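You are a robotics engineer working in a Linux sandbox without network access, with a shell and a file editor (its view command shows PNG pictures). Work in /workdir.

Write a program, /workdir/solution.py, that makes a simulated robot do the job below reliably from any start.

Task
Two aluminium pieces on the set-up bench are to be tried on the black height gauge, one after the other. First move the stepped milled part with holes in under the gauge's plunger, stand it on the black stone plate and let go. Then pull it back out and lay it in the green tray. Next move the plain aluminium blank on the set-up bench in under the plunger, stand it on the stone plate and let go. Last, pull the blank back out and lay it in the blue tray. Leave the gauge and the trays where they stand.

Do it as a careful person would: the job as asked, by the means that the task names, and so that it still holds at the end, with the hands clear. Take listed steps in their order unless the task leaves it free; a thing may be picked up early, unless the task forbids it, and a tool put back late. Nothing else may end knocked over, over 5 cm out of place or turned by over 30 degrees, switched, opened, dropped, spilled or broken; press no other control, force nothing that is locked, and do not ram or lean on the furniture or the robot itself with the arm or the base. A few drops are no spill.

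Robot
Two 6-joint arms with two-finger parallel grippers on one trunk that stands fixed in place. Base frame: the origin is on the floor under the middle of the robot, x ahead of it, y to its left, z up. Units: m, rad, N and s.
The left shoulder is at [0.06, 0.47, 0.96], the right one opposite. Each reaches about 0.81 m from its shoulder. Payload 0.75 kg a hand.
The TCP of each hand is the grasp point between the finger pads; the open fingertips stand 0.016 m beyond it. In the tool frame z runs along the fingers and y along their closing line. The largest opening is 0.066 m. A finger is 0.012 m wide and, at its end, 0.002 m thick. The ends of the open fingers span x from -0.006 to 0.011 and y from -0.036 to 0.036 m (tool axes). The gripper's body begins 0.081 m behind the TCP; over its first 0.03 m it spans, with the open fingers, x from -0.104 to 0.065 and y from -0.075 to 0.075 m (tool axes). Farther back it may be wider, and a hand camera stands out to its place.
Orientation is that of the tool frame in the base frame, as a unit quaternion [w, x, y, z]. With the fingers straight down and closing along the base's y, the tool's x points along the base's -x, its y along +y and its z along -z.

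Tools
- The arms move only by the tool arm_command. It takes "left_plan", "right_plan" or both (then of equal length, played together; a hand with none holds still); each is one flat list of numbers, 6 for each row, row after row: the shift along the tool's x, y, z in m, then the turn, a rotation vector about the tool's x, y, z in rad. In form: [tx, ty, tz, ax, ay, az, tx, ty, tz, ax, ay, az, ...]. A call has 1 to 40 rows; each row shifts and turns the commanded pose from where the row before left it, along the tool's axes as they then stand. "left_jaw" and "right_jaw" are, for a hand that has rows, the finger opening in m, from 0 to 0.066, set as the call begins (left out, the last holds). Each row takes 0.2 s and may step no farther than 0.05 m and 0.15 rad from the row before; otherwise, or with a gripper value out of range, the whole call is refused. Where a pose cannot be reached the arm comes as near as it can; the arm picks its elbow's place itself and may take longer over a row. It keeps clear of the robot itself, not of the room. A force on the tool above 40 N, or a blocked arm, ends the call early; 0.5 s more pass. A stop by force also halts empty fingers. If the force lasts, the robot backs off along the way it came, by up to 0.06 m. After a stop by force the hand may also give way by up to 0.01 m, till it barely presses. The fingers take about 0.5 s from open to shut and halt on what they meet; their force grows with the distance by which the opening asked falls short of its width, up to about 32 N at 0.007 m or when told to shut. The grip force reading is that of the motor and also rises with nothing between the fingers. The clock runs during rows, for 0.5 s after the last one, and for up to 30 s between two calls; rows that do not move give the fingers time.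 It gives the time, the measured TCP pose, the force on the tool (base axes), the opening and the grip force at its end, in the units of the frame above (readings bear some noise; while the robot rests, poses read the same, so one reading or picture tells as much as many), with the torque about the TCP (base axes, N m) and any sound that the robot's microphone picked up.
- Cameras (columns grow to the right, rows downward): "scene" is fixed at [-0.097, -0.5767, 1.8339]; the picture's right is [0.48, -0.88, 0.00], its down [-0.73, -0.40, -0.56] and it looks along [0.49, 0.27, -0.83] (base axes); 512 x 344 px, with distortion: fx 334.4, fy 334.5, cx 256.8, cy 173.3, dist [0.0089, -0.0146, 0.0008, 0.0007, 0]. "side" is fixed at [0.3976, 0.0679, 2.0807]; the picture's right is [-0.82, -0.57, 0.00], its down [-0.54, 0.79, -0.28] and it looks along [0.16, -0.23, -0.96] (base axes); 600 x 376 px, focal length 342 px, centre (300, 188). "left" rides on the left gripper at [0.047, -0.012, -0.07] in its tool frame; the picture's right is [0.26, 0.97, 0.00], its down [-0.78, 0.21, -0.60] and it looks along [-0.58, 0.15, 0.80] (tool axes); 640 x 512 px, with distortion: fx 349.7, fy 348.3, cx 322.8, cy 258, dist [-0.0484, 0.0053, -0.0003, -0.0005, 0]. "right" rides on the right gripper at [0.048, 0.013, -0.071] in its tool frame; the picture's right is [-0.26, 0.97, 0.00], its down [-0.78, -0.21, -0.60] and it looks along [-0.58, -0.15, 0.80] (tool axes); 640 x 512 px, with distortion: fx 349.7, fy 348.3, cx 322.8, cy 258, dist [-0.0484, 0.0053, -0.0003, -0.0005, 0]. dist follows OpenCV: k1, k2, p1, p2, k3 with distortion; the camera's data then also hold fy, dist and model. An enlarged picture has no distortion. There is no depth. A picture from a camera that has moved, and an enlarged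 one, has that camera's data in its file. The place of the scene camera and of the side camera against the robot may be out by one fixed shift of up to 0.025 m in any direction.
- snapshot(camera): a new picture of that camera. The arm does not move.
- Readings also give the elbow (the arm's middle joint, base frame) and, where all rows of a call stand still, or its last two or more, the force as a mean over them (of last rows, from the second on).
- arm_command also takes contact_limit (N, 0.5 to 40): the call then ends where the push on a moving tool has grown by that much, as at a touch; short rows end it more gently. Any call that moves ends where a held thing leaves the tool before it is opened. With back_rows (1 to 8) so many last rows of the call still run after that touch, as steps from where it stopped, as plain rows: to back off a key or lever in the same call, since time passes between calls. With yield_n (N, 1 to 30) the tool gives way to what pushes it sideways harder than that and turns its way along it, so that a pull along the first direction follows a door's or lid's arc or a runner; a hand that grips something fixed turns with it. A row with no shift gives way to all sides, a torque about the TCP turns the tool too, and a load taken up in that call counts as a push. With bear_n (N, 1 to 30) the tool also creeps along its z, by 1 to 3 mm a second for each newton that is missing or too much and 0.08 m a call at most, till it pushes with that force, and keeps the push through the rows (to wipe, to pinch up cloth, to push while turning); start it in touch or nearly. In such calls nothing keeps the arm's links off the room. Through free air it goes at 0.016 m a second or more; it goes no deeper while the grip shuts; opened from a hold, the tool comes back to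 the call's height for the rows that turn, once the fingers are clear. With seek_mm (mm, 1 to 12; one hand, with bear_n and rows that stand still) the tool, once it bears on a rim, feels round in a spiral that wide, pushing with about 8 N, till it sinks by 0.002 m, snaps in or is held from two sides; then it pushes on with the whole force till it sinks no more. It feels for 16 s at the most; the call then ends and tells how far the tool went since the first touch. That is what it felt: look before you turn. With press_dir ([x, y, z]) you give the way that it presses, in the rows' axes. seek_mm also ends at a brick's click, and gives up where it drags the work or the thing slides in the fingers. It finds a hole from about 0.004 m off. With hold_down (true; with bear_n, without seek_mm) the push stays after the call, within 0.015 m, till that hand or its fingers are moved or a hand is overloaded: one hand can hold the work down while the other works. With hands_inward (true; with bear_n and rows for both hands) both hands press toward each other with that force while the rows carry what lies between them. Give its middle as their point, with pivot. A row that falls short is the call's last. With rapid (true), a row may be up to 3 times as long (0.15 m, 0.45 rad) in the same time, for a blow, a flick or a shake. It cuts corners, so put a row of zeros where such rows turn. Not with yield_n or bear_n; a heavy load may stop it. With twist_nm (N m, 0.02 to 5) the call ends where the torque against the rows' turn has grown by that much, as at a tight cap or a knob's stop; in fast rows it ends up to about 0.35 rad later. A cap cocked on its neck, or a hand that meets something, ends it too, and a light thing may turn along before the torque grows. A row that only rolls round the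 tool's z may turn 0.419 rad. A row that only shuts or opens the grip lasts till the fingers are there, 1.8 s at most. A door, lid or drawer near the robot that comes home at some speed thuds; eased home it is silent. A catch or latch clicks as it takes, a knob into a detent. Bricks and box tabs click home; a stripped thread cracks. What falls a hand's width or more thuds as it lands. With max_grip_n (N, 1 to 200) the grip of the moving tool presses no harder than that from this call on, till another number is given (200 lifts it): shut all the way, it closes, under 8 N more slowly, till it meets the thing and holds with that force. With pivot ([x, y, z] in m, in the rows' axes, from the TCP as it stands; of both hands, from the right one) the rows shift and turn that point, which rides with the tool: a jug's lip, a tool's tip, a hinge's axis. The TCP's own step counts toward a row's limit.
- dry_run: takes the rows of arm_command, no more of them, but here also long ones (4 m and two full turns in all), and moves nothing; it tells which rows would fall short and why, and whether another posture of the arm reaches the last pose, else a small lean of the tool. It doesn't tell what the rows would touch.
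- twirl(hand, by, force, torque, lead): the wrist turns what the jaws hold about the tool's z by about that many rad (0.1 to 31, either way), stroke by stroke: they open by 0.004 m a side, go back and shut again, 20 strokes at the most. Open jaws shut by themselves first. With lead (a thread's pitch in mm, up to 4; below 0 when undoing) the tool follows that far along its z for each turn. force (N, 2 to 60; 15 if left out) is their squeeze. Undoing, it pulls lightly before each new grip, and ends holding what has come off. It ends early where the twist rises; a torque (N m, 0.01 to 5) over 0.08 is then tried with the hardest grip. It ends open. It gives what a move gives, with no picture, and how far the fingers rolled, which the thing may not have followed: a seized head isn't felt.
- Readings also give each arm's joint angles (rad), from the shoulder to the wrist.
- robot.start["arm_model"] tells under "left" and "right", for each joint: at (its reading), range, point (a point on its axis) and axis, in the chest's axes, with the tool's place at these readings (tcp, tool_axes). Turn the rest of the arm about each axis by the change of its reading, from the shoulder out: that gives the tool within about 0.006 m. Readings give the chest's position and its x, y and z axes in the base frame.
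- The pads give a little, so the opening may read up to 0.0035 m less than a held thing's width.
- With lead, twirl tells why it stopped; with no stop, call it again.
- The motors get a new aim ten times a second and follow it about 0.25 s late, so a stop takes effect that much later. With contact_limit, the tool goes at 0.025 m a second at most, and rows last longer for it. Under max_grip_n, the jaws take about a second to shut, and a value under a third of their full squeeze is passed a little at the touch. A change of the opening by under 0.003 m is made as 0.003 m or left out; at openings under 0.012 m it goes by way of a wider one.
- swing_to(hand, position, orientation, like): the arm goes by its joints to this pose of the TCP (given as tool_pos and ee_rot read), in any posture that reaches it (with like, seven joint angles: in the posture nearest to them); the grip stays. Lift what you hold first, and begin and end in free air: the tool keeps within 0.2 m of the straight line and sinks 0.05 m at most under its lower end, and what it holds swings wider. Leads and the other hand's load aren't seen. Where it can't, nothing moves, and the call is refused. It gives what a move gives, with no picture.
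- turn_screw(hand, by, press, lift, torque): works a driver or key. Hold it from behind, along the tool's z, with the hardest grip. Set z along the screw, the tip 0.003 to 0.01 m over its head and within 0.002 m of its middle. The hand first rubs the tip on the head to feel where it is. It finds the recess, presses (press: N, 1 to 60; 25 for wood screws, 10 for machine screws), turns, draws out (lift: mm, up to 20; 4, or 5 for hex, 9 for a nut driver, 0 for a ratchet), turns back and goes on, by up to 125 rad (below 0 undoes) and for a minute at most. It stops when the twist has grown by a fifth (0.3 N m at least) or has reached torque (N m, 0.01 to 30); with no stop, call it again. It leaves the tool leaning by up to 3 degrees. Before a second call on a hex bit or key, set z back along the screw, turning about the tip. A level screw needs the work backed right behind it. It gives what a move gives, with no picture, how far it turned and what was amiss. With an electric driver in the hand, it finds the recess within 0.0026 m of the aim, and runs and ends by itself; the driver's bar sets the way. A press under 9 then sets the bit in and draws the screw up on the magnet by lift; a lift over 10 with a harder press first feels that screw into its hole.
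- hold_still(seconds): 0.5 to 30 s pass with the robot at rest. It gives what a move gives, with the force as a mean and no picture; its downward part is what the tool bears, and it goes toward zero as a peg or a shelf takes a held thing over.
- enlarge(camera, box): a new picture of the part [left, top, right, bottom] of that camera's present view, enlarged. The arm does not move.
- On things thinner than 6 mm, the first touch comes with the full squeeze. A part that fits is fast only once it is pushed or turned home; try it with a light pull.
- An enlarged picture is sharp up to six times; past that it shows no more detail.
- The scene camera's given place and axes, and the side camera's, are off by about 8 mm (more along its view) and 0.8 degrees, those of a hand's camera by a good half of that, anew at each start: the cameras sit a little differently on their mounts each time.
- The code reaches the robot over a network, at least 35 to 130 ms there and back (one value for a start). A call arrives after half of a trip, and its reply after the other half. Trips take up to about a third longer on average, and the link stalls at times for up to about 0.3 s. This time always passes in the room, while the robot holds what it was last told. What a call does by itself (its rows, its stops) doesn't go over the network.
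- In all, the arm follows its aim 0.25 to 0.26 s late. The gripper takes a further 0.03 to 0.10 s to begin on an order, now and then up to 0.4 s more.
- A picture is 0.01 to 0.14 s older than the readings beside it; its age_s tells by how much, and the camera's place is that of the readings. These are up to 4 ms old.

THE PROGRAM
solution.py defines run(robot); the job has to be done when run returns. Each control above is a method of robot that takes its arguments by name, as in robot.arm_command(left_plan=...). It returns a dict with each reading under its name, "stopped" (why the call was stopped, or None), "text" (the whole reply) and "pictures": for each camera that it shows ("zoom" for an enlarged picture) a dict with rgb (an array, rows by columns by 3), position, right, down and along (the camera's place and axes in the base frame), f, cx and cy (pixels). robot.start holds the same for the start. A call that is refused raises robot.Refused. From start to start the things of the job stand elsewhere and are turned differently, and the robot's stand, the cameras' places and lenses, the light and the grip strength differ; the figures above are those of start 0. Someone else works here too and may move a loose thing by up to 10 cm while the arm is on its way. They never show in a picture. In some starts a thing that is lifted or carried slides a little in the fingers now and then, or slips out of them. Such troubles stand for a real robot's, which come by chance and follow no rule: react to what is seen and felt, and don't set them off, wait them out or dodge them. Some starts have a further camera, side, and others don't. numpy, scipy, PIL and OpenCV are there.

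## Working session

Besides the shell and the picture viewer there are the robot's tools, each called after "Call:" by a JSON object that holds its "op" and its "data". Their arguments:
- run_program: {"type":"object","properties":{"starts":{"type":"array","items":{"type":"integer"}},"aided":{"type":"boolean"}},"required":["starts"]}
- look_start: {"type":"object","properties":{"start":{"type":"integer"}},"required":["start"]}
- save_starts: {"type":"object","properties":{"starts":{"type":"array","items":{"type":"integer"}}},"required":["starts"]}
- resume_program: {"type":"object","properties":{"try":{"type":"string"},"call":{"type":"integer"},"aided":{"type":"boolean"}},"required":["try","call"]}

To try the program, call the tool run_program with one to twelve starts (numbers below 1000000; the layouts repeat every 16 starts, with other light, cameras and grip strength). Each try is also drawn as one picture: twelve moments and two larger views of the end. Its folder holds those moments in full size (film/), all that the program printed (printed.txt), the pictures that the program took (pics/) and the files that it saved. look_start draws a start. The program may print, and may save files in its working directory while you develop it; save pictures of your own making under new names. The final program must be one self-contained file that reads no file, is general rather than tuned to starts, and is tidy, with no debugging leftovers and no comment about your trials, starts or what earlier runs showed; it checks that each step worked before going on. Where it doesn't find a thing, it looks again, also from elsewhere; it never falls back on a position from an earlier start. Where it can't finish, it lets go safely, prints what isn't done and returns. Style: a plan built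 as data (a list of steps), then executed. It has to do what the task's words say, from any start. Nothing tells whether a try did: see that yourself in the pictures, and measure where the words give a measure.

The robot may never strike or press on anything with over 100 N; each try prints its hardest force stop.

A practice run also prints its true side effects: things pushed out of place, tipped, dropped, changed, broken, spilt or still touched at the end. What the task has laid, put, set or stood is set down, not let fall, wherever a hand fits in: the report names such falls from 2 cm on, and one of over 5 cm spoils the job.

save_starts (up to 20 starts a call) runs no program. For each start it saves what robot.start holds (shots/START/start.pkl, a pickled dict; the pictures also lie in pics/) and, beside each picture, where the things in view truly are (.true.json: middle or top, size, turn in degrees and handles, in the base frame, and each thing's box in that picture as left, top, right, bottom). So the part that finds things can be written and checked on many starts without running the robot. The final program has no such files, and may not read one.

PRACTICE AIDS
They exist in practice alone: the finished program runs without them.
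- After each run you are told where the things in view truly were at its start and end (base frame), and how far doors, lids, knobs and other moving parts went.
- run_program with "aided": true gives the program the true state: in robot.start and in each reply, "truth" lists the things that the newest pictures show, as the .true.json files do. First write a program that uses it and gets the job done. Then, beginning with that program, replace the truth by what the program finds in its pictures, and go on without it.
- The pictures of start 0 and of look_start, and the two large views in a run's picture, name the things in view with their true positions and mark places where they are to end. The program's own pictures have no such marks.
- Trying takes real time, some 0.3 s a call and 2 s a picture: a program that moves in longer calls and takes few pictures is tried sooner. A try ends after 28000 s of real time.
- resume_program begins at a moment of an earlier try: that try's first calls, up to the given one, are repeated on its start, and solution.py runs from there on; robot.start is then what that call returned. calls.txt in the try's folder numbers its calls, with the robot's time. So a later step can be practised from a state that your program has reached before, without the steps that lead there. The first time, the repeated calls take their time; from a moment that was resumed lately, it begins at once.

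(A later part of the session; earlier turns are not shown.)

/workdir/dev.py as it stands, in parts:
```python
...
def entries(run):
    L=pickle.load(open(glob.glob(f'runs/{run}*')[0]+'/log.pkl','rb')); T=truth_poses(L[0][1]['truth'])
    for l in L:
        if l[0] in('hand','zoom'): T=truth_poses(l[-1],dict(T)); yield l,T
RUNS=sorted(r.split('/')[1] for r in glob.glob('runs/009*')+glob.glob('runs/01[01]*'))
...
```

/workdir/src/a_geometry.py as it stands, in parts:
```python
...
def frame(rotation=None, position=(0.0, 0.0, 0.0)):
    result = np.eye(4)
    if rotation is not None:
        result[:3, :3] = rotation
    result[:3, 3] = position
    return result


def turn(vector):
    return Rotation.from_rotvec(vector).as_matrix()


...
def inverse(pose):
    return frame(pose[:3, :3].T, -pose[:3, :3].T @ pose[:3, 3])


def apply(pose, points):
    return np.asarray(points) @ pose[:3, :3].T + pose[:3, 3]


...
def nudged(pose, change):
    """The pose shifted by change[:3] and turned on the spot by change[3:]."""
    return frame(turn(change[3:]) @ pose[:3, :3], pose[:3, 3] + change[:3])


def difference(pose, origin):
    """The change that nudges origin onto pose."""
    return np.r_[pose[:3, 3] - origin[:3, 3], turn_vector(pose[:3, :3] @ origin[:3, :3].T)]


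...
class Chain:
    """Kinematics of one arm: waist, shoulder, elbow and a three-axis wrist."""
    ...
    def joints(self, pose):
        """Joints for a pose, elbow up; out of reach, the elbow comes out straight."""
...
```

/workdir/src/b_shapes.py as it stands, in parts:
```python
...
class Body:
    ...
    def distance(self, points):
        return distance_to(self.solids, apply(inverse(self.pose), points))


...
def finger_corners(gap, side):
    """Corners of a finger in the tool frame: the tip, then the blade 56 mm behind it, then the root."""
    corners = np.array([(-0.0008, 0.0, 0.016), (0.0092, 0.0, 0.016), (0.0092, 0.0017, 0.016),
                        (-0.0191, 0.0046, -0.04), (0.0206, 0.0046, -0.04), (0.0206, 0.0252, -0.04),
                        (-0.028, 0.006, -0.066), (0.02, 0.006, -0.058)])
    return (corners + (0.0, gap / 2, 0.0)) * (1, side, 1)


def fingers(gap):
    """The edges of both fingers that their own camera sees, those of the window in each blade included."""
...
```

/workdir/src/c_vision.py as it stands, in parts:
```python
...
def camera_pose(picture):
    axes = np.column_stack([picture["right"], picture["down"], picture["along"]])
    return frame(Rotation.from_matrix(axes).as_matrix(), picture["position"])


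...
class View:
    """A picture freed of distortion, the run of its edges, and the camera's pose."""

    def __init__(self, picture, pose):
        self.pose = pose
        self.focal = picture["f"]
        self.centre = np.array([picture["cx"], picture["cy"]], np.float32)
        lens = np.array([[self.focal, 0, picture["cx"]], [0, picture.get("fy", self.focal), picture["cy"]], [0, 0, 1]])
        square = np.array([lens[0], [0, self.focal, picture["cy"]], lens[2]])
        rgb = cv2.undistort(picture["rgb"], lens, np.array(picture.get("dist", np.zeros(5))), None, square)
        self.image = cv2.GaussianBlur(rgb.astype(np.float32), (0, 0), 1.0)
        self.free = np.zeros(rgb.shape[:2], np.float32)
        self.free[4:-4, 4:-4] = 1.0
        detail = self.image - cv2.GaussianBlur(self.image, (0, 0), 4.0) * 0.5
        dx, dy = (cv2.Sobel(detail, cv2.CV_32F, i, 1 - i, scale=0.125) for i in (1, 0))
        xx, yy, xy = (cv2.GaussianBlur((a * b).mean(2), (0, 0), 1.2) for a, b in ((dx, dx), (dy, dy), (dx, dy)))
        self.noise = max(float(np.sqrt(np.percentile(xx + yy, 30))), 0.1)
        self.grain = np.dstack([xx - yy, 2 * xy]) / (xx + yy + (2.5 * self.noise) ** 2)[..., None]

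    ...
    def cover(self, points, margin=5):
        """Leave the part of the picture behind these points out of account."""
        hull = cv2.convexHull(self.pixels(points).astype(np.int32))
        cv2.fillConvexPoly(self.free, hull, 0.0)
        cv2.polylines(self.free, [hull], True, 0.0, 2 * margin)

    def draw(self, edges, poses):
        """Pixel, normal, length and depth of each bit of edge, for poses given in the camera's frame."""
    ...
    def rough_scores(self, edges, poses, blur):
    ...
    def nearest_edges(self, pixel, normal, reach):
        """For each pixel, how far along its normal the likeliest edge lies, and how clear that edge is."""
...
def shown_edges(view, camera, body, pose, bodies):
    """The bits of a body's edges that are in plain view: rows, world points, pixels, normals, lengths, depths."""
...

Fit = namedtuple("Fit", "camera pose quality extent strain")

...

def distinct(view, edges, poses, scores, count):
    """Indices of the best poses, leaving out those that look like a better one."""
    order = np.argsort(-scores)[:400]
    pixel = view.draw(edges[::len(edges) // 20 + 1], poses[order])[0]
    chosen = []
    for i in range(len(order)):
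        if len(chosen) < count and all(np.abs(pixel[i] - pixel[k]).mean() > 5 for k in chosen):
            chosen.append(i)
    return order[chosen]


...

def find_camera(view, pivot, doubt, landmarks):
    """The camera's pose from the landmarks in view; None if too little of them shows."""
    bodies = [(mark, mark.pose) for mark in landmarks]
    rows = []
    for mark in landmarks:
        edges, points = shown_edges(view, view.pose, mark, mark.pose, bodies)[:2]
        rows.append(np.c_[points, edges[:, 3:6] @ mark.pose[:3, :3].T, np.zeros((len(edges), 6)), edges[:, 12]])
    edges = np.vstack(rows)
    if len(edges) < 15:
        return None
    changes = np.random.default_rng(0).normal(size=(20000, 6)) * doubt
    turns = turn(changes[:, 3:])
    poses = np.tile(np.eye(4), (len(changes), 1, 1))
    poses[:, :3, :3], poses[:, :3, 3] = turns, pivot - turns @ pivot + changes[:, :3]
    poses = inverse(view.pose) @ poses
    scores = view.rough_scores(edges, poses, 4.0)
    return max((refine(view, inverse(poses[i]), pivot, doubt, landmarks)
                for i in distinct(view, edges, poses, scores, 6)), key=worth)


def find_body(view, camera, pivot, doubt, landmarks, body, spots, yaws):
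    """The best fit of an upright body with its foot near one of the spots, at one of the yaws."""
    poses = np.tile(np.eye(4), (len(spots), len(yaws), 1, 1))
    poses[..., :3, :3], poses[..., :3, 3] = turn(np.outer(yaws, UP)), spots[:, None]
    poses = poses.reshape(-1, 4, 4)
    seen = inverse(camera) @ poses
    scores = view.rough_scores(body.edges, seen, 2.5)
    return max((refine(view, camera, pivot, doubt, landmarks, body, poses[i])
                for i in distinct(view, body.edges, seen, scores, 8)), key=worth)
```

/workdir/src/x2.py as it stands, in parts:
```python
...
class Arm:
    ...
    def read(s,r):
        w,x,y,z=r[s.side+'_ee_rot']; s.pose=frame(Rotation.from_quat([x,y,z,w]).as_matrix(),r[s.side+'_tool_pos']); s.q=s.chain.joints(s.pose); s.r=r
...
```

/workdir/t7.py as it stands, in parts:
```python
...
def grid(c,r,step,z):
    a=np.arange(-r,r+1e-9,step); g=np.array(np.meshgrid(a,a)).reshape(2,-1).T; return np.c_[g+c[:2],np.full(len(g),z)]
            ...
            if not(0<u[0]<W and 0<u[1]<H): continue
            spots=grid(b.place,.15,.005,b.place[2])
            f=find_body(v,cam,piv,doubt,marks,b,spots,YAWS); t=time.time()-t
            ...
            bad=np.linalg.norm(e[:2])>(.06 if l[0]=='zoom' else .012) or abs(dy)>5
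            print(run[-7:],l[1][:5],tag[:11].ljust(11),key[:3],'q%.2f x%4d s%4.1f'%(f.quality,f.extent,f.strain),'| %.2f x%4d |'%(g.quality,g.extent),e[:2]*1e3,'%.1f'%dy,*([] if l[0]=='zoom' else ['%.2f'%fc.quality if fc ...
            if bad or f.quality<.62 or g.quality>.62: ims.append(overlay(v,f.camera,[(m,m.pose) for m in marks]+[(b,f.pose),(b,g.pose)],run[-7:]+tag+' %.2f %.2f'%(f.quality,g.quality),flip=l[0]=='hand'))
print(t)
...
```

View /workdir/v/a.png

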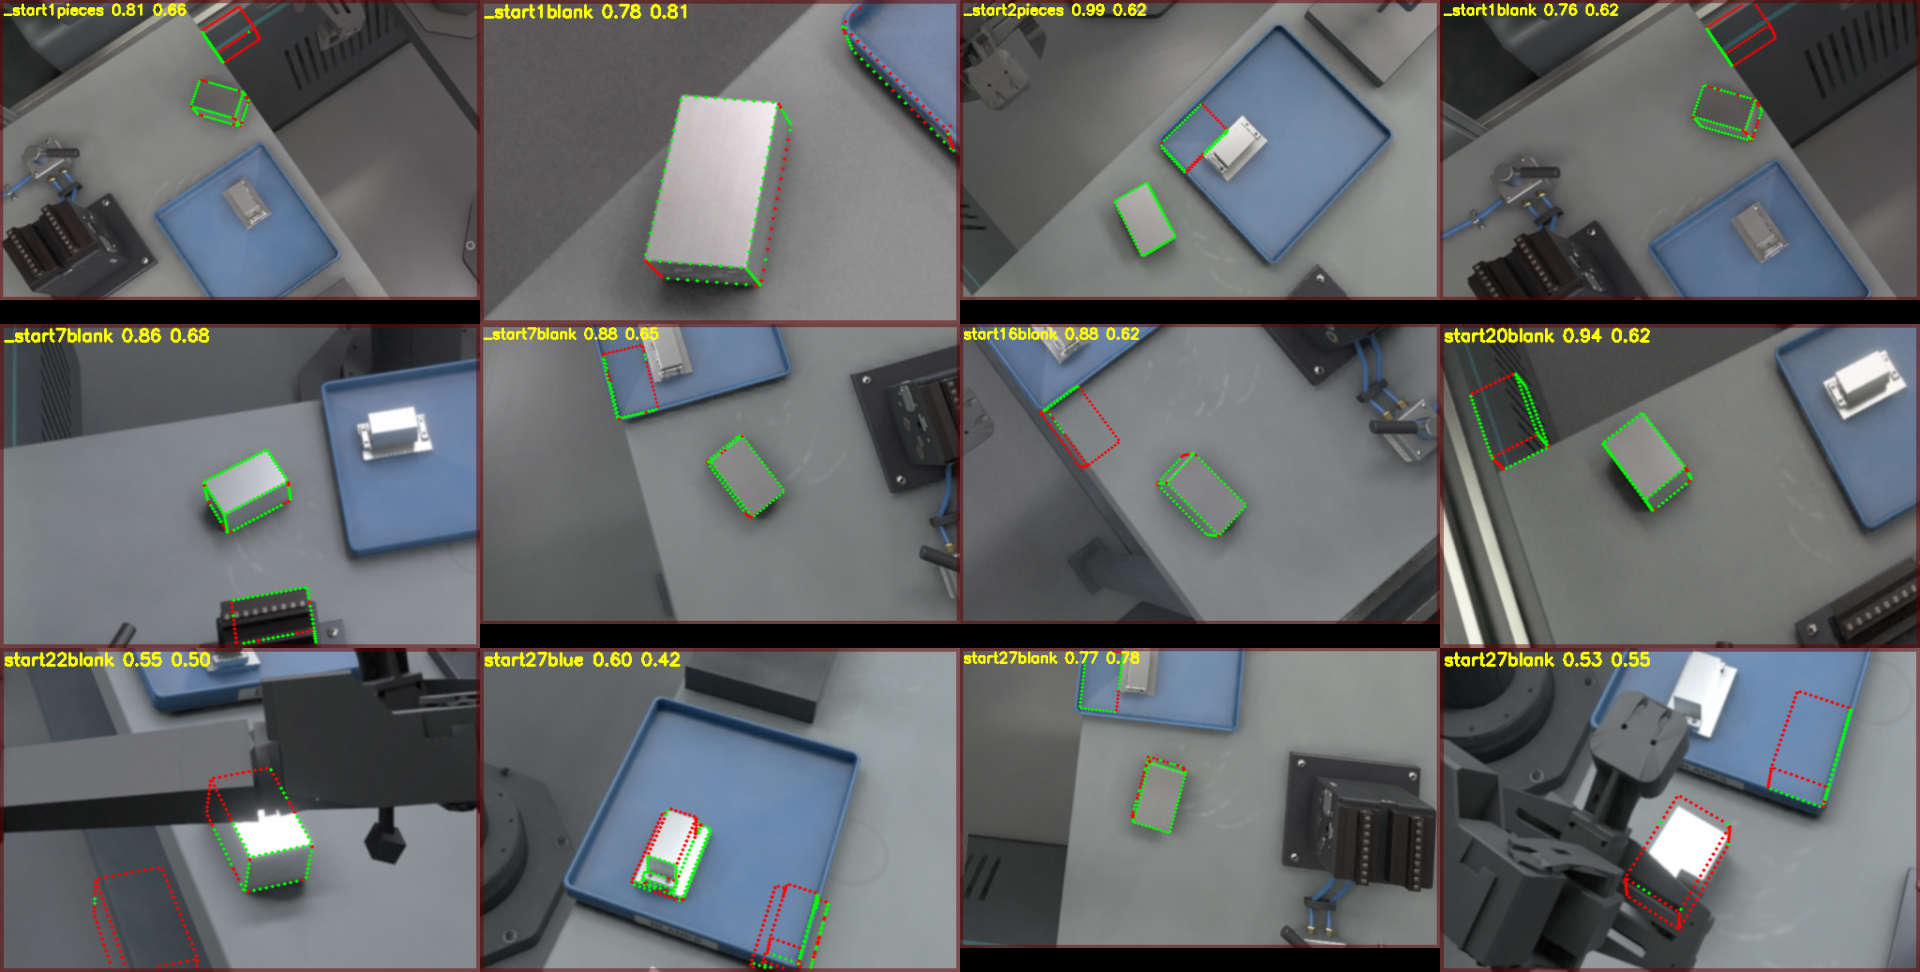

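```bash
cd /workdir && python3 - <<'E'
s=open('src/c_vision.py').read()
a=s.index('Fit = namedtuple'); b=s.index('def distinct')
s=s[:a]+'''Fit = namedtuple("Fit", "camera pose quality strain")


def support(view, camera, body, pose, bodies):
    """A body's shown edges: their rows, their lengths, and how well the picture bears each out."""
    edges, _, pixel, normal, length, _ = shown_edges(view, camera, body, pose, bodies)
    if len(edges) == 0:
        return edges, length, length
    miss, clear = view.nearest_edges(pixel, normal, 2)
    return edges, length, np.minimum(clear / 0.4, 1.0) * np.exp(-(miss / 2.0) ** 2)


def body_quality(view, camera, body, pose, bodies):
    """The share of the body's edges that is found, marked down for a missing side or for being out of sight."""
    edges, length, found = support(view, camera, body, pose, bodies)
    whole = np.minimum(view.draw(body.edges, (inverse(camera) @ pose)[None])[2], 20.0).sum()
    sides = [(edges[:, 3 + axis] != 0) & (edges[:, 1 - axis] * sign > 0) for axis in (0, 1) for sign in (1, -1)]
    shares = [np.average(found[side], weights=length[side]) for side in sides if length[side].sum() > 12]
    if len(shares) < 3:
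        return 0.0
    return (0.6 * np.average(found, weights=length) + 0.4 * min(shares)) * min(1.0, length.sum() / whole / 0.6)


def refine(view, camera, pivot, doubt, landmarks, body=None, pose=None):
    """Draw the camera, and a body that slides and turns on its level, onto the picture's edges.

    doubt says how far the camera may shift, and turn about the pivot, from the view's own pose.
    """
    prior = np.r_[1 / np.square(doubt), 1e2, 1e2, 1.0]
    mount = frame(position=apply(inverse(view.pose), pivot))
    bodies = [(mark, mark.pose) for mark in landmarks]
    for reach in (10, 8, 6, 5, 4, 3, 2, 2):
        bodies = bodies[:len(landmarks)] + [(body, pose)] * (body is not None)
        change = np.r_[difference(camera @ mount, view.pose @ mount), 0.0, 0.0, 0.0]
        matrix, vector = np.diag(prior), -prior * change
        for thing, place in bodies:
            _, points, pixel, normal, length, depth = shown_edges(view, camera, thing, place, bodies)
            if len(points) == 0:
                continue
            miss, clear = view.nearest_edges(pixel, normal, reach)
            slant = -((pixel - view.centre) * normal).sum(1)
            pull = np.c_[normal * view.focal, slant] / depth[:, None] @ camera[:3, :3].T
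            slide = np.c_[pull[:, :2], np.cross(points - place[:3, 3], pull)[:, 2]] * (thing is body)
            slopes = np.c_[-pull, -np.cross(points - (camera @ mount)[:3, 3], pull), slide]
            weight = clear * length / 25 / (1 + (miss / (0.5 * reach)) ** 2) / (0.4 * reach) ** 2
            matrix += slopes.T @ (slopes * weight[:, None])
            vector += slopes.T @ (miss * weight)
        step = np.linalg.solve(matrix, vector)
        camera = nudged(camera @ mount, step[:6]) @ inverse(mount)
        if body is not None:
            pose = nudged(pose, np.r_[step[6:8], 0.0, 0.0, 0.0, step[8]])
    if body is not None:
        quality = body_quality(view, camera, body, pose, bodies)
    else:
        parts = [support(view, camera, *mark, bodies) for mark in bodies]
        quality = sum(part[1] @ part[2] for part in parts) / max(sum(part[1].sum() for part in parts), 200.0)
    return Fit(camera, pose, quality, change ** 2 @ prior)


'''+s[b:]
open('src/c_vision.py','w').write(s)
s=open('t7.py').read()
s=s.replace("'q%.2f x%4d s%4.1f'%(f.quality,f.extent,f.strain),'| %.2f x%4d |'%(g.quality,g.extent)","'q%.2f s%4.1f'%(f.quality,f.strain),'| %.2f |'%(g.quality)")
s=s.replace("spots=grid(b.place,.15,.005,b.place[2])","spots=grid(b.place,.15,.005,b.place[2]); spots=spots[(B['blue'].distance(spots+[0,0,.005])>.018)&(spots[:,0]<.8)]")
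s=s.replace("f.quality<.62 or g.quality>.62","f.quality<.55 or g.quality>.5")
open('t7.py','w').write(s)
E
python3 t7.py z | awk '{print}' | sed 's/  */ /g' | cut -d'|' -f1,2 | paste - - ; cp v/a.png v/b.png; python3 t7.py h | sed 's/  */ /g'
```

```text
_start1 scene pieces bla q0.69 s 0.1 | 0.28 	_start1 scene pieces mil q0.72 s 0.8 | 0.28 
_start1 side pieces bla q0.79 s 0.1 | 0.40 	_start1 side pieces mil q0.77 s 0.3 | 0.27 
_start1 scene blank bla q0.71 s 0.6 | 0.26 	_start2 scene pieces bla q0.73 s 0.4 | 0.36 
_start2 scene pieces mil q0.63 s 0.0 | 0.24 	_start2 side pieces bla q0.99 s 0.1 | 0.39 
_start2 side pieces mil q0.81 s 0.2 | 0.21 	_start2 scene blank bla q0.80 s 2.0 | 0.46 
_start1 scene blue mil q0.69 s 1.7 | 0.21 	_start1 scene blank bla q0.70 s 0.1 | 0.27 
_start1 side blue mil q0.74 s 0.5 | 0.28 	_start1 side blank bla q0.68 s 0.1 | 0.37 
_start1 scene blank bla q0.63 s 0.2 | 0.29 	_start7 scene blue mil q0.69 s 0.3 | 0.27 
_start7 scene blank bla q0.83 s 0.5 | 0.35 	_start7 side blue mil q0.82 s 0.5 | 0.29 
_start7 side blank bla q0.82 s 1.2 | 0.42 	_start7 scene blank bla q0.79 s 0.5 | 0.34 
start16 scene blue mil q0.62 s 0.3 | 0.26 	start16 scene blank bla q0.76 s 0.6 | 0.34 
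start16 side blue mil q0.78 s 0.0 | 0.30 	start16 side blank bla q0.86 s 1.1 | 0.38 
start16 scene blank bla q0.80 s 0.6 | 0.32 	start20 scene blue mil q0.71 s 0.1 | 0.33 
start20 scene blank bla q0.93 s 0.1 | 0.37 	start20 side blue mil q0.71 s 0.7 | 0.25 
start20 side blank bla q0.73 s 0.5 | 0.30 	start20 scene blank bla q0.91 s 0.1 | 0.37 
start21 scene blue mil q0.69 s 1.6 | 0.25 	start21 scene blank bla q0.67 s 0.6 | 0.32 
start21 side blue mil q0.64 s 0.9 | 0.23 	start21 side blank bla q0.86 s 0.6 | 0.36 
start21 scene blank bla q0.61 s 0.4 | 0.28 	start22 scene blue mil q0.70 s 0.4 | 0.25 
start22 scene blank bla q0.80 s 1.2 | 0.33 	start22 side blue mil q0.64 s 1.3 | 0.22 
start22 side blank bla q0.96 s 0.5 | 0.23 	start22 scene blank bla q0.34 s 1.9 | 0.31 
start27 scene blue mil q0.53 s 1.4 | 0.22 	start27 scene blank bla q0.92 s 3.5 | 0.42 
start27 side blue mil q0.80 s 0.6 | 0.26 	start27 side blank bla q0.74 s 0.1 | 0.37 
start27 scene blank bla q0.51 s 3.3 | 0.40 	start29 scene blue mil q0.60 s 0.4 | 0.29 
start29 scene blank bla q0.51 s 0.0 | 0.51 	start29 side blue mil q0.78 s 0.4 | 0.24 
start29 side blank bla q0.80 s 0.8 | 0.43 	start29 scene blank bla q0.62 s 1.8 | 0.26 
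start30 scene blue mil q0.63 s 0.3 | 0.26 	start30 scene blank bla q0.79 s 4.3 | 0.32 
start30 side blue mil q0.77 s 0.3 | 0.24 	start30 side blank bla q0.81 s 0.6 | 0.22 
start30 scene blank bla q0.84 s 4.1 | 0.31 	0.200897216796875
_start1 right over bla q0.71 s 7.0 | 0.37 | [-1.1 -3. ] 0.4 0.95 [-0.3 -5.1 5.9 -0.1 2.7 -3.3] 
_start1 right blank far bla q0.60 s 0.1 | 0.72 | [-81.4 -93.5] 56.6 None [ 0. -0. -1.8 0.3 -0. 0. ] BAD
_start1 right blank near bla q0.89 s 0.8 | 0.38 | [3.3 4.5] 3.1 None [ 0. 0. 1.2 -1.1 -0.9 0. ] 
_start1 right milled far mil q0.32 s12.6 | 0.24 | [ 2.1 39.5] 1.5 0.62 [ 0. -3.6 11.3 -3.9 3.5 -0.7] BAD
_start1 right milled near mil q0.55 s 8.1 | 0.28 | [-1.5 -3.6] -1.2 0.81 [-3.7 2. -3.4 -0.7 4.5 -1.1] 
_start2 right over bla q0.69 s12.6 | 0.33 | [-0.2 -1.3] 1.2 0.90 [ 0.1 -0.6 6.8 2.8 0.6 -5.1] 
_start2 right blank far bla q0.58 s11.9 | 0.24 | [ 5.7 -0.8] -0.2 0.87 [ 6.2 0.3 1.9 2.9 -0.5 -4.9] 
_start2 right blank near bla q0.77 s 3.1 | 0.29 | [4.8 7.5] 5.2 None [ 0. -0. 0.2 2.9 -0.8 0. ] BAD
_start2 right milled far mil q0.22 s11.1 | 0.15 | [-140.9 146.9] 78.0 0.74 [ 0.7 -5.4 6.5 0.9 3. -4.3] BAD
_start2 right milled near mil q0.60 s 9.4 | 0.31 | [ 2.5 -1.4] 0.4 0.76 [ 5.8 -2.9 3.7 1.1 3.4 -3.3] 
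_start1 right milled far mil q0.71 s 4.9 | 0.22 | [-1.8 0.2] 0.5 0.96 [-2.5 2.5 0.3 -0.9 1.3 -3.3] 
_start1 right milled mid mil q0.57 s 7.3 | 0.21 | [-1.9 -1. ] -0.9 0.76 [-4.1 -0.3 0.3 -1.9 3.5 -2.1] 
_start1 right milled near mil q0.66 s 7.8 | 0.33 | [-3.2 -0.8] -0.6 0.79 [-4.6 1. -1.6 -1.5 3.6 -2.5] 
_start1 right blank far bla q0.79 s 4.3 | 0.33 | [-0.2 -2.4] 0.5 0.99 [ 0. -0.4 0.9 -0.4 2.2 -2.8] 
_start1 right blank mid bla q0.92 s 0.8 | 0.54 | [-0.2 4.6] 4.5 None [ 0. 0. 5.9 -0.2 -0.5 0. ] 
_start1 right blank near bla q0.86 s 0.8 | 0.68 | [-3. 2.1] 4.1 None [-0. -0. 3.2 -1.3 -0.2 -0. ] 
_start7 right milled far mil q0.62 s 2.2 | 0.20 | [-0.1 -2.7] 0.4 0.99 [-0.8 1.3 6.8 -0.2 -1.6 1. ] 
_start7 right milled mid mil q0.67 s 2.7 | 0.34 | [ 1.2 -1.6] -1.1 0.78 [ 3.3 -3.4 3.5 1. -2.2 0. ] 
_start7 right milled near mil q0.66 s 2.2 | 0.32 | [-0.3 -1. ] -0.7 0.79 [ 1.3 -2.5 3.3 1. -2.1 -0.3] 
_start7 right blank far bla q0.74 s 3.0 | 0.28 | [ 5.5 -3.4] 0.6 0.98 [ 5.8 -1.8 8. -0.2 -0.8 1.4] 
_start7 right blank mid bla q0.76 s 0.2 | 0.42 | [ 0.2 -7. ] -1.3 None [ 0. -0. 2.3 -0.3 -0.5 0. ] 
_start7 right blank near bla q0.91 s 0.0 | 0.50 | [ 0.2 -3.9] -1.6 None [ 0. 0. -0.2 -0.3 0. -0. ] 
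start16 right milled far mil q0.74 s11.2 | 0.17 | [ 1.8 -0.1] 0.4 0.97 [ 4.1 -0.4 6.1 4.3 0.3 -3.6] 
start16 right milled mid mil q0.50 s11.4 | 0.30 | [-0.6 -1.4] 0.5 0.80 [ 3.6 -7.2 10.2 3.9 -1.1 -2.6] 
start16 right milled near mil q0.37 s10.7 | 0.17 | [ 0.9 -2. ] -0.9 0.71 [ 4. -7.5 9.9 3.9 -0.7 -2.3] 
start16 right blank far bla q0.58 s 3.1 | 0.26 | [-2.3 4.1] 3.0 None [-0. -0. 5.4 2.9 -0.3 -0. ] 
start16 right blank mid bla q0.77 s 4.9 | 0.47 | [1.8 3.6] 2.1 None [-0. -0. -7.2 3.6 -0. 0. ] 
start16 right blank near bla q0.34 s 2.3 | 0.28 | [ 1.4 -2.6] 1.1 None [-0. -0. -1.4 2.2 -1.4 -0. ] 
start20 right milled far mil q0.66 s 2.9 | 0.21 | [4.6 0.3] 0.8 0.96 [ 6.3 5.5 5.7 -1.2 -1. -0.2] 
start20 right milled mid mil q0.58 s 2.0 | 0.21 | [-1.4 -0.5] -1.1 0.78 [-2.2 -0.9 1.2 -1.7 -0.9 -1.2] 
start20 right milled near mil q0.61 s 1.4 | 0.16 | [-2.2 -0.5] -1.3 0.77 [-2.8 0.4 -0.9 -1.3 -0.9 -1.1] 
start20 right blank far bla q0.88 s 3.2 | 0.32 | [ 0.2 -2.1] 0.7 0.97 [-0. 0.6 6.2 -2.3 -1.1 0.7] 
start20 right blank mid bla q0.97 s 1.2 | 0.26 | [0.9 3.3] 0.2 0.70 [-0. 1.6 2.5 -1.4 -1.1 -0.1] 
start20 right blank near bla q0.85 s 1.9 | 0.40 | [1.7 0.2] 0.4 None [ 0. 0. 2.6 -2. -1.2 0. ] 
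start21 right milled far mil q0.70 s 1.4 | 0.19 | [0.8 0.1] 1.0 0.98 [ 2.7 -0.9 -1.3 -0.8 1.7 0.2] 
start21 right milled mid mil q0.62 s 2.2 | 0.24 | [-1.2 -0.5] -1.0 0.78 [ 1.1 -2.6 7.1 1. 1. 0.9] 
start21 right milled near mil q0.62 s 2.2 | 0.29 | [1.2 2.3] -0.6 0.76 [3.8 1.4 4.6 1.1 1.2 1.3] 
start21 right blank far bla q0.54 s 4.4 | 0.26 | [14.1 -3.9] -2.1 0.97 [10.3 -5.5 1.9 1.4 1.4 0.1] BAD
start21 right blank mid bla q0.78 s 0.7 | 0.45 | [1.7 4.1] 0.3 None [ 0. 0. -1.2 -0.4 1.4 -0. ] 
start21 right blank near bla q0.88 s 1.5 | 0.25 | [0.1 5.1] 0.5 None [ 0. 0. -0.6 0.1 2.1 -0. ] 
start22 right milled far mil q0.51 s 6.2 | 0.21 | [ -2.5 -10.4] 8.6 0.52 [-0. -0. 15.8 1.6 1.3 0. ] BAD
start22 right milled mid mil q0.44 s 0.3 | 0.28 | [-132.4 94.3] -0.3 0.28 [ 0. -0. 3.8 0.4 0.2 -0. ] BAD
start22 right milled near mil q0.30 s 0.2 | 0.36 | [-12.6 89.2] 89.5 0.30 [-0. -0. 1.5 -0.4 0.6 0. ] BAD
start22 right blank far bla q0.66 s12.8 | 0.37 | [-9.5 9.2] 5.3 0.84 [-2.5 13.6 12.2 3.8 0.5 -1.6] BAD
start22 right blank mid bla q0.39 s 1.1 | 0.57 | [ 8.1 101.5] 76.8 0.28 [ 0. -0. -7.3 0.4 -0.3 -0. ] BAD
start22 right blank near bla q0.44 s 2.3 | 0.43 | [ 4.5 81.5] 84.5 0.26 [-0. -0. -2.6 1.9 -2.1 0. ] BAD
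start27 right milled far mil q0.54 s 6.6 | 0.20 | [ 2.4 -0.7] -3.5 0.60 [ 0.6 -8.3 5.4 0.1 -2.3 2.9] 
start27 right milled mid mil q0.63 s15.3 | 0.24 | [-0.8 -0.4] -0.5 0.76 [-3.5 2.3 -5.8 -6. -0.1 2.3] 
start27 right milled near mil q0.66 s17.0 | 0.20 | [0.6 0.4] -0.0 0.68 [-2.9 5. -9.1 -5.5 -0.2 3.6] 
start27 right blank far bla q0.78 s 5.3 | 0.32 | [ 5.9 -3.6] -2.8 0.96 [ 6.8 -2.1 2. -3.6 -0.9 2.1] 
start27 right blank mid bla q0.93 s18.7 | 0.29 | [16.8 -4.4] 1.9 0.70 [15.5 0.8 -8.7 -5.4 0.1 3.1] BAD
start27 right blank near bla q0.96 s14.4 | 0.43 | [-1.6 -2.2] -0.5 0.67 [-5.5 4.4 -9. -5.5 0.8 1.9] 
start29 right milled far mil q0.70 s 3.9 | 0.21 | [1.4 0.5] 0.8 0.96 [ 2.4 3.9 2.6 -3.1 0.5 0.1] 
start29 right milled mid mil q0.61 s 3.1 | 0.23 | [-1.1 -0.6] -0.6 0.77 [-0.7 -0.1 -0.6 -2.8 1.2 0. ] 
start29 right milled near mil q0.62 s 2.9 | 0.27 | [-2. -0.6] -1.0 0.75 [-2.5 1.3 -3.6 -2.3 1.2 0.4] 
start29 right blank far bla q0.51 s 2.0 | 0.31 | [ 1.7 -2.6] 1.3 0.98 [ 3.4 -2.6 1.5 -1.3 1.7 0.3] 
start29 right blank mid bla q0.67 s 2.6 | 0.33 | [-1.9 -2.7] 0.1 0.66 [-3.2 0.8 -3.1 -2. 1.6 0.1] 
start29 right blank near bla q0.93 s 3.5 | 0.30 | [ 1.2 -1.3] 0.1 0.55 [ 0.5 3.6 -4.9 -2.3 1.5 0.1] 
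start30 right milled far mil q0.63 s 4.3 | 0.20 | [-3.1 -1.9] 0.8 0.85 [-4. -1.2 0.8 -3.4 -0.4 1. ] 
start30 right milled mid mil q0.62 s 4.4 | 0.23 | [-1. -0.4] -0.8 0.79 [-0.6 0.5 -1.4 -3.2 1.2 0.8] 
start30 right milled near mil q0.64 s 4.3 | 0.34 | [-1.2 -0.5] -0.1 0.79 [-3.5 1.6 -3.9 -3.1 0.8 0.9] 
start30 right blank far bla q0.77 s 4.7 | 0.24 | [-0.9 -3.6] 1.3 0.99 [ 0. -0.3 2.1 -3.2 1.9 1.3] 
start30 right blank mid bla q0.83 s 2.9 | 0.28 | [-1.2 -4.8] 0.7 0.98 [ 0. -0.8 -1.2 -1.9 1.7 1.5] 
start30 right blank near bla q0.89 s 2.6 | 0.46 | [-1.1 -7.5] -1.3 None [ 0. 0. -1.5 -2.2 1.6 -0. ] 
0.23427820205688477
```

View /workdir/v/a.png

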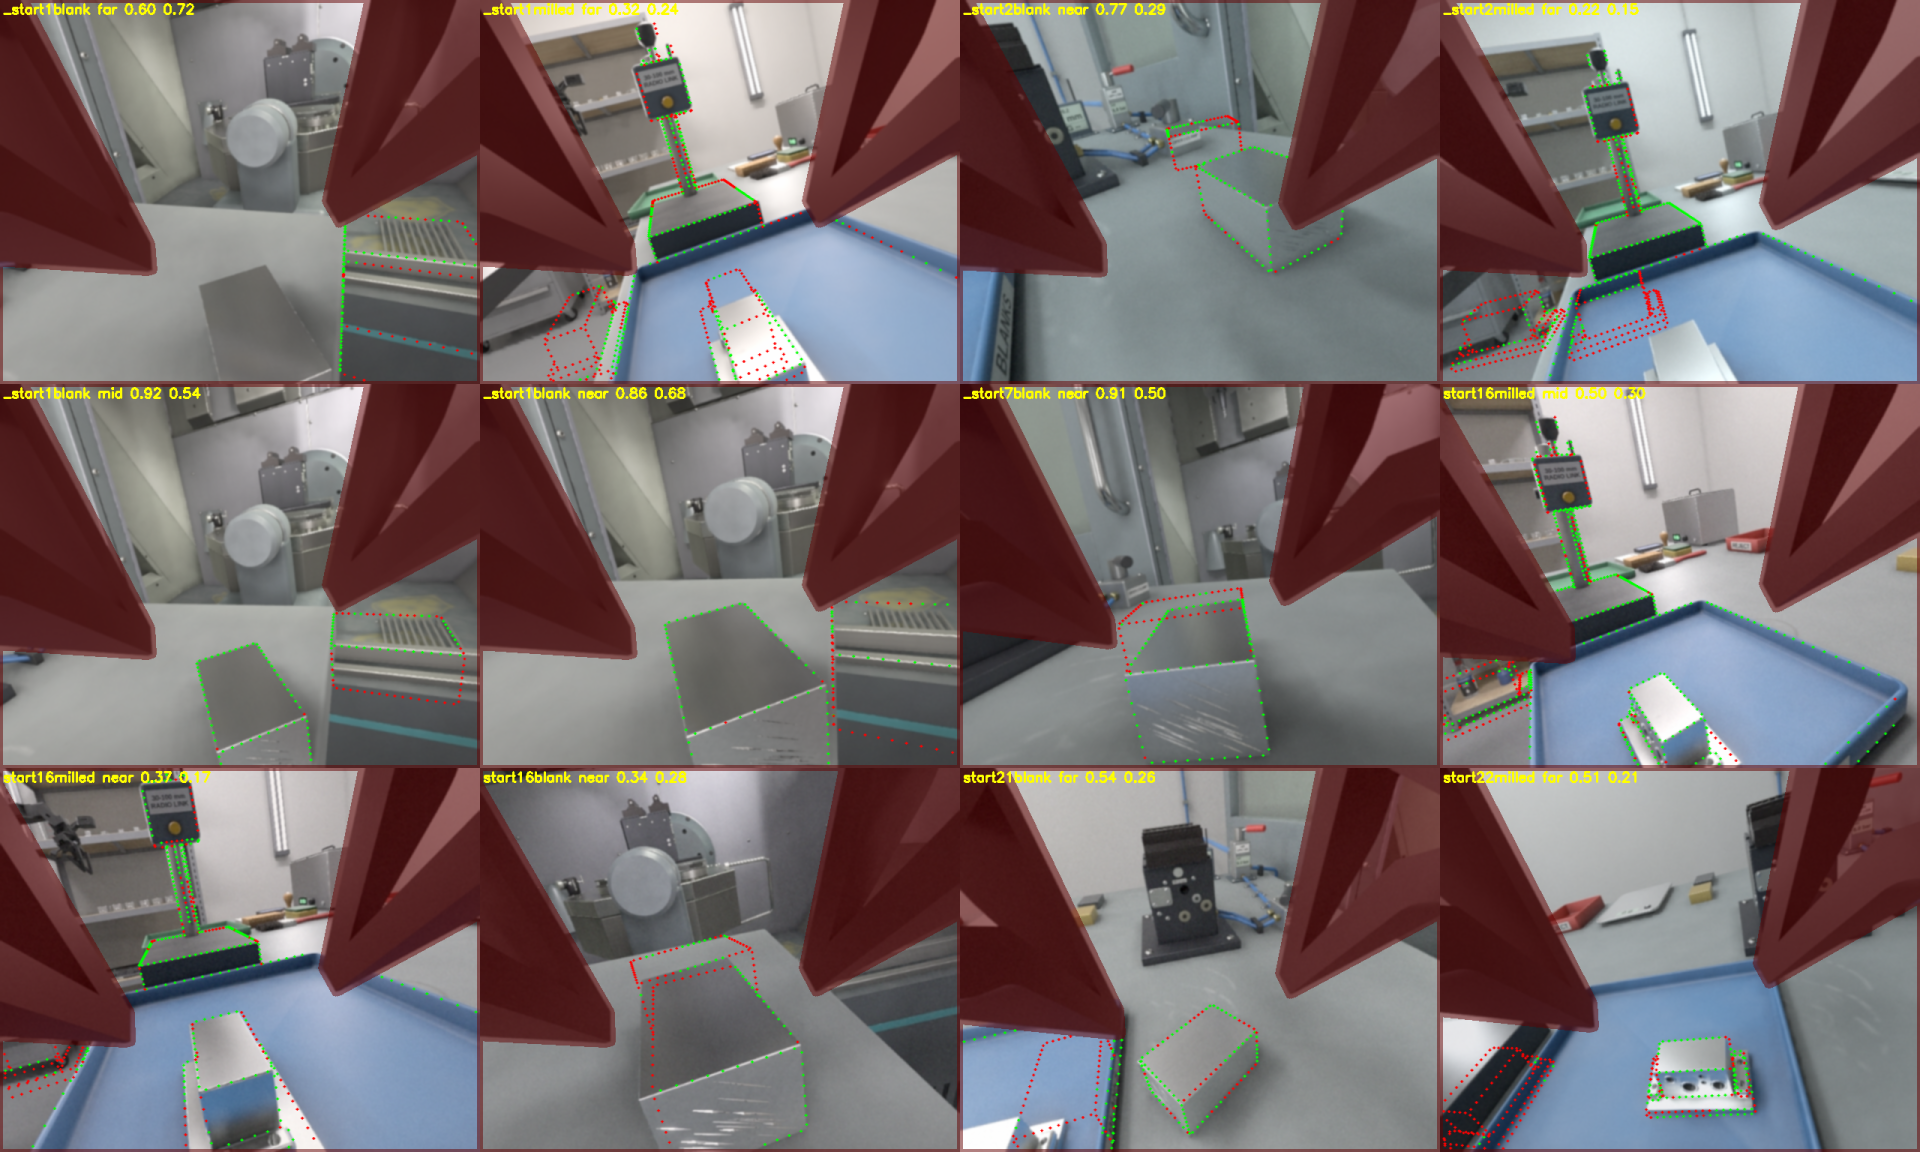

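```bash
cd /workdir && python3 - <<'E'
s=open('src/c_vision.py').read()
a=s.index('    changes = np.random.default_rng(0)'); b=s.index('def find_body')
s=s[:a]+'''    dice = np.random.default_rng(0)
    changes, fits = dice.normal(size=(40000, 6)) * doubt, []
    poses = moved_world(view, pivot, changes)
    for start in changes[distinct(view, edges, poses, view.rough_scores(edges, poses, 4.0), 8)]:
        for spread, blur in ((0.4, 3.0), (0.15, 2.0)):
            near = start + dice.normal(size=(1500, 6)) * doubt * spread
            start = near[np.argmax(view.rough_scores(edges, moved_world(view, pivot, near), blur))]
        fits.append(refine(view, inverse(moved_world(view, pivot, start[None])[0]), pivot, doubt, landmarks))
    return max(fits, key=worth)


'''+s[b:]
s=s.replace('''def find_camera(''','''def moved_world(view, pivot, changes):
    """The world in the camera's frame, for each of many shifts and turns about the pivot."""
    poses = np.tile(np.eye(4), (len(changes), 1, 1))
    poses[:, :3, :3] = turn(changes[:, 3:])
    poses[:, :3, 3] = pivot - poses[:, :3, :3] @ pivot + changes[:, :3]
    return inverse(view.pose) @ poses


def find_camera(''')
a=s.index('    def __init__(self, picture, pose):'); b=s.index('        self.image = cv2.Gauss')
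s=s[:a]+'''    def __init__(self, picture, pose, scale=1.0):
        self.pose = pose
        lens = np.array([[picture["f"], 0, picture["cx"]], [0, picture.get("fy", picture["f"]), picture["cy"]], [0, 0, 1]])
        square = np.array([lens[0], [0, picture["f"], picture["cy"]], lens[2]])
        rgb = cv2.undistort(picture["rgb"], lens, np.array(picture.get("dist", np.zeros(5))), None, square)
        rgb = cv2.resize(rgb.astype(np.float32), None, fx=scale, fy=scale, interpolation=cv2.INTER_AREA)
        self.focal = picture["f"] * scale
        self.centre = ((lens[:2, 2] + 0.5) * scale - 0.5).astype(np.float32)
'''+s[b:].replace("cv2.GaussianBlur(rgb.astype(np.float32), (0, 0), 1.0)","cv2.GaussianBlur(rgb, (0, 0), 0.9)")
open('src/c_vision.py','w').write(s)
E
cat > t8.py <<'E'
exec(open('dev.py').read())
out={}
for run in RUNS:
    mounts={}
    for l,T in entries(run):
        if l[0]!='hand' or l[2] in('start','rod near','rod up'): continue
        B=bodies(T); C=inverse(l[4])@camera_pose(l[3]); v=View(l[3],C,.625)
        if l[1] not in mounts: mounts[l[1]]=find_camera(v,C[:3,3],np.array([.003]*3+[.006]*3),[fingers(l[5])]).camera
        v.pose=mounts[l[1]]
        for s in(1,-1): v.cover(finger_corners(l[5],s),3)
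        v.pose=l[4]@v.pose; t=time.time()
        f=find_camera(v,l[4][:3,3],np.array([.008]*3+[.05]*3),list(B.values()))
        if f: out.setdefault((run,l[1]),[]).append((l[2],l[4],f.camera@inverse(mounts[l[1]]),f.quality))
print(time.time()-t)
pickle.dump(out,open('cal.pkl','wb'))
E
python3 t8.py
cat > t9.py <<'E'
exec(open('dev.py').read())
out=pickle.load(open('cal.pkl','rb')); S=np.r_[[1e3]*3,[57.3]*3]
st=pickle.load(open('shots/1/start.pkl','rb')); R=[]
for (run,side),obs in out.items():
    ch=Chain(st['arm_model'][side],np.array(st['chest position'])); obs=[o for o in obs if o[3]>.6]
    if side=='left' or len(obs)<4: continue
    A=[];y=[]
    for tag,rd,tr,q in obs:
        j=ch.joints(rd); A.append(np.array([difference(ch.pose(j+np.eye(6)[k]*1e-5),ch.pose(j))/1e-5 for k in range(6)]).T*S[:,None]); y.append(difference(tr,rd)*S)
    W=np.r_[[1/2.]*3,[1/.4]*3]; AA=np.vstack([a*W[:,None] for a in A]+[np.eye(6)/.08]); x=np.linalg.lstsq(AA,np.r_[np.concatenate([v*W for v in y]),np.zeros(6)],rcond=None)[0]
    res=np.array([v-a@x for a,v in zip(A,y)]); y=np.array(y); R.append(res)
    print(run[-7:],len(obs),'offs',np.degrees(x),'rms',res.std(0),'const',y.std(0))
    if run[-2:] in('22','27'):
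        for o,v,r in zip(obs,y,res): print('    ',o[0].ljust(12),'%.2f'%o[3],v,r)
print(np.vstack(R).std(0)); print([(k[0][-2:],o[0],round(o[3],2)) for k,v in out.items() for o in v if o[3]<=.6])
E
python3 t9.py
```

```text
0.4972414970397949
_start1 6 offs [ 0.5  0.9 -1.8 -1.4  2.5  4.4] rms [2.2 1.2 3.5 0.5 0.8 0.7] const [1.3 1.7 4.5 0.8 2.3 1.3]
_start2 6 offs [-0.2 -0.1 -0.3  0.7  0.1  4.5] rms [1.5 2.4 1.5 1.2 0.5 0.5] const [1.6 2.5 2.2 1.2 1.8 0.7]
_start1 8 offs [ 0.5  1.1 -2.  -1.6  2.5  4.4] rms [1.6 1.4 1.9 0.3 0.5 0.2] const [1.5 1.8 2.9 0.7 1.7 0.9]
_start7 6 offs [-0.  -0.4  0.2  0.2 -1.  -1.1] rms [1.2 2.6 1.7 0.5 0.5 0.5] const [1.5 3.1 2.2 0.6 0.8 0.5]
start16 8 offs [-1.4 -0.1 -0.4  3.9  0.2  1.1] rms [2.  1.8 1.9 0.3 0.5 0.2] const [2.5 2.4 6.8 0.4 1.2 0.5]
start20 8 offs [ 0.6 -0.8  0.8 -1.5 -1.4  1. ] rms [1.2 2.2 1.7 0.2 0.3 0.2] const [1.7 2.9 2.5 0.8 0.5 0.4]
start21 8 offs [-0.6  0.9 -1.6  0.9  2.2 -1.1] rms [1.3 2.2 2.  0.3 0.5 0.4] const [1.5 1.9 3.4 0.9 0.5 0.9]
start22 6 offs [-4.2 -1.5  1.6 10.2 -2.  -2.3] rms [2.3 2.3 3.3 0.1 0.4 0.1] const [3.5 3.9 7.4 0.3 2.4 0.9]
     milled far   0.80 [ 1.1 -5.9 12.1  9.4  1.4 -2.2] [-4.1  4.3  3.6  0.1 -0.6  0. ]
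     milled mid   0.80 [  8.1 -15.9  27.4  10.3  -1.3  -2.4] [-2.8 -2.3  0.5  0.2 -0.1  0. ]
     milled near  0.78 [  9.5 -17.1  27.5  10.3  -0.1  -3.1] [-4.6 -2.3  0.7  0.2  0.5  0.1]
     blank far    0.86 [ 1.8 -8.9  7.7  9.7 -1.9 -3.7] [ 2.6 -1.4  1.8  0.5 -0.7 -0. ]
     blank mid    0.77 [  3.6 -13.6  20.6   9.9  -5.4  -1.9] [-2.1 -1.6 -5.5  0.2 -0.1 -0. ]
     blank near   0.76 [  9.  -13.4  21.3   9.8  -4.9  -4.3] [-2.  -2.1 -4.3  0.1 -0.2  0.2]
start27 8 offs [ 2.1  0.3 -0.8 -5.5  0.3  0.7] rms [0.8 1.4 1.9 1.  0.4 0.8] const [2.9 3.6 4.7 1.1 2.2 1. ]
     gauge far    0.76 [-3.3  8.7  2.3 -4.  -4.7  2. ] [-0.9  2.2 -2.8 -0.5 -0.8  0.5]
     gauge near   0.74 [-7.2 12.4  0.1 -4.2 -4.1  3.5] [-0.7  0.8 -2.5 -0.6 -0.8  0.4]
     milled far   0.74 [ 2.3  3.4  2.5 -4.7 -1.8  3.3] [ 0.6 -0.1 -0.3  0.1  0.1  0.5]
     milled mid   0.78 [-2.4  2.2 -5.4 -6.1  0.3  2.8] [ 1.1 -1.3  3.4 -0.6  0.1  0.4]
     milled near  0.75 [-4.4  3.5 -7.3 -5.7  0.   3.6] [ 0.7 -0.7  1.3 -0.5  0.2  0.4]
     blank far    0.65 [ 1.6  0.5  1.7 -2.4 -0.2  0.6] [-1.1 -2.7 -1.1  2.7  0.1 -2.1]
     blank mid    0.83 [-1.5  5.5 -8.1 -5.5  1.6  1.5] [-0.5  0.4  1.  -0.3 -0.3 -0. ]
     blank near   0.85 [-3.5  6.5 -9.  -5.5  1.2  2.4] [-0.8  1.1  0.1 -0.3 -0.3 -0.1]
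start29 8 offs [ 0.7  0.7 -1.3 -2.3  1.3  1.5] rms [1.9 2.9 1.9 1.6 0.6 0.3] const [1.7 3.6 1.6 1.6 1.2 0.3]
start30 8 offs [ 0.7  0.6 -1.3 -2.3  1.9  0.6] rms [2.  4.5 2.3 1.9 0.7 0.4] const [1.3 5.4 2.8 1.9 1.3 0.7]
[2.  2.5 2.2 0.9 0.6 0.5]
[]
```

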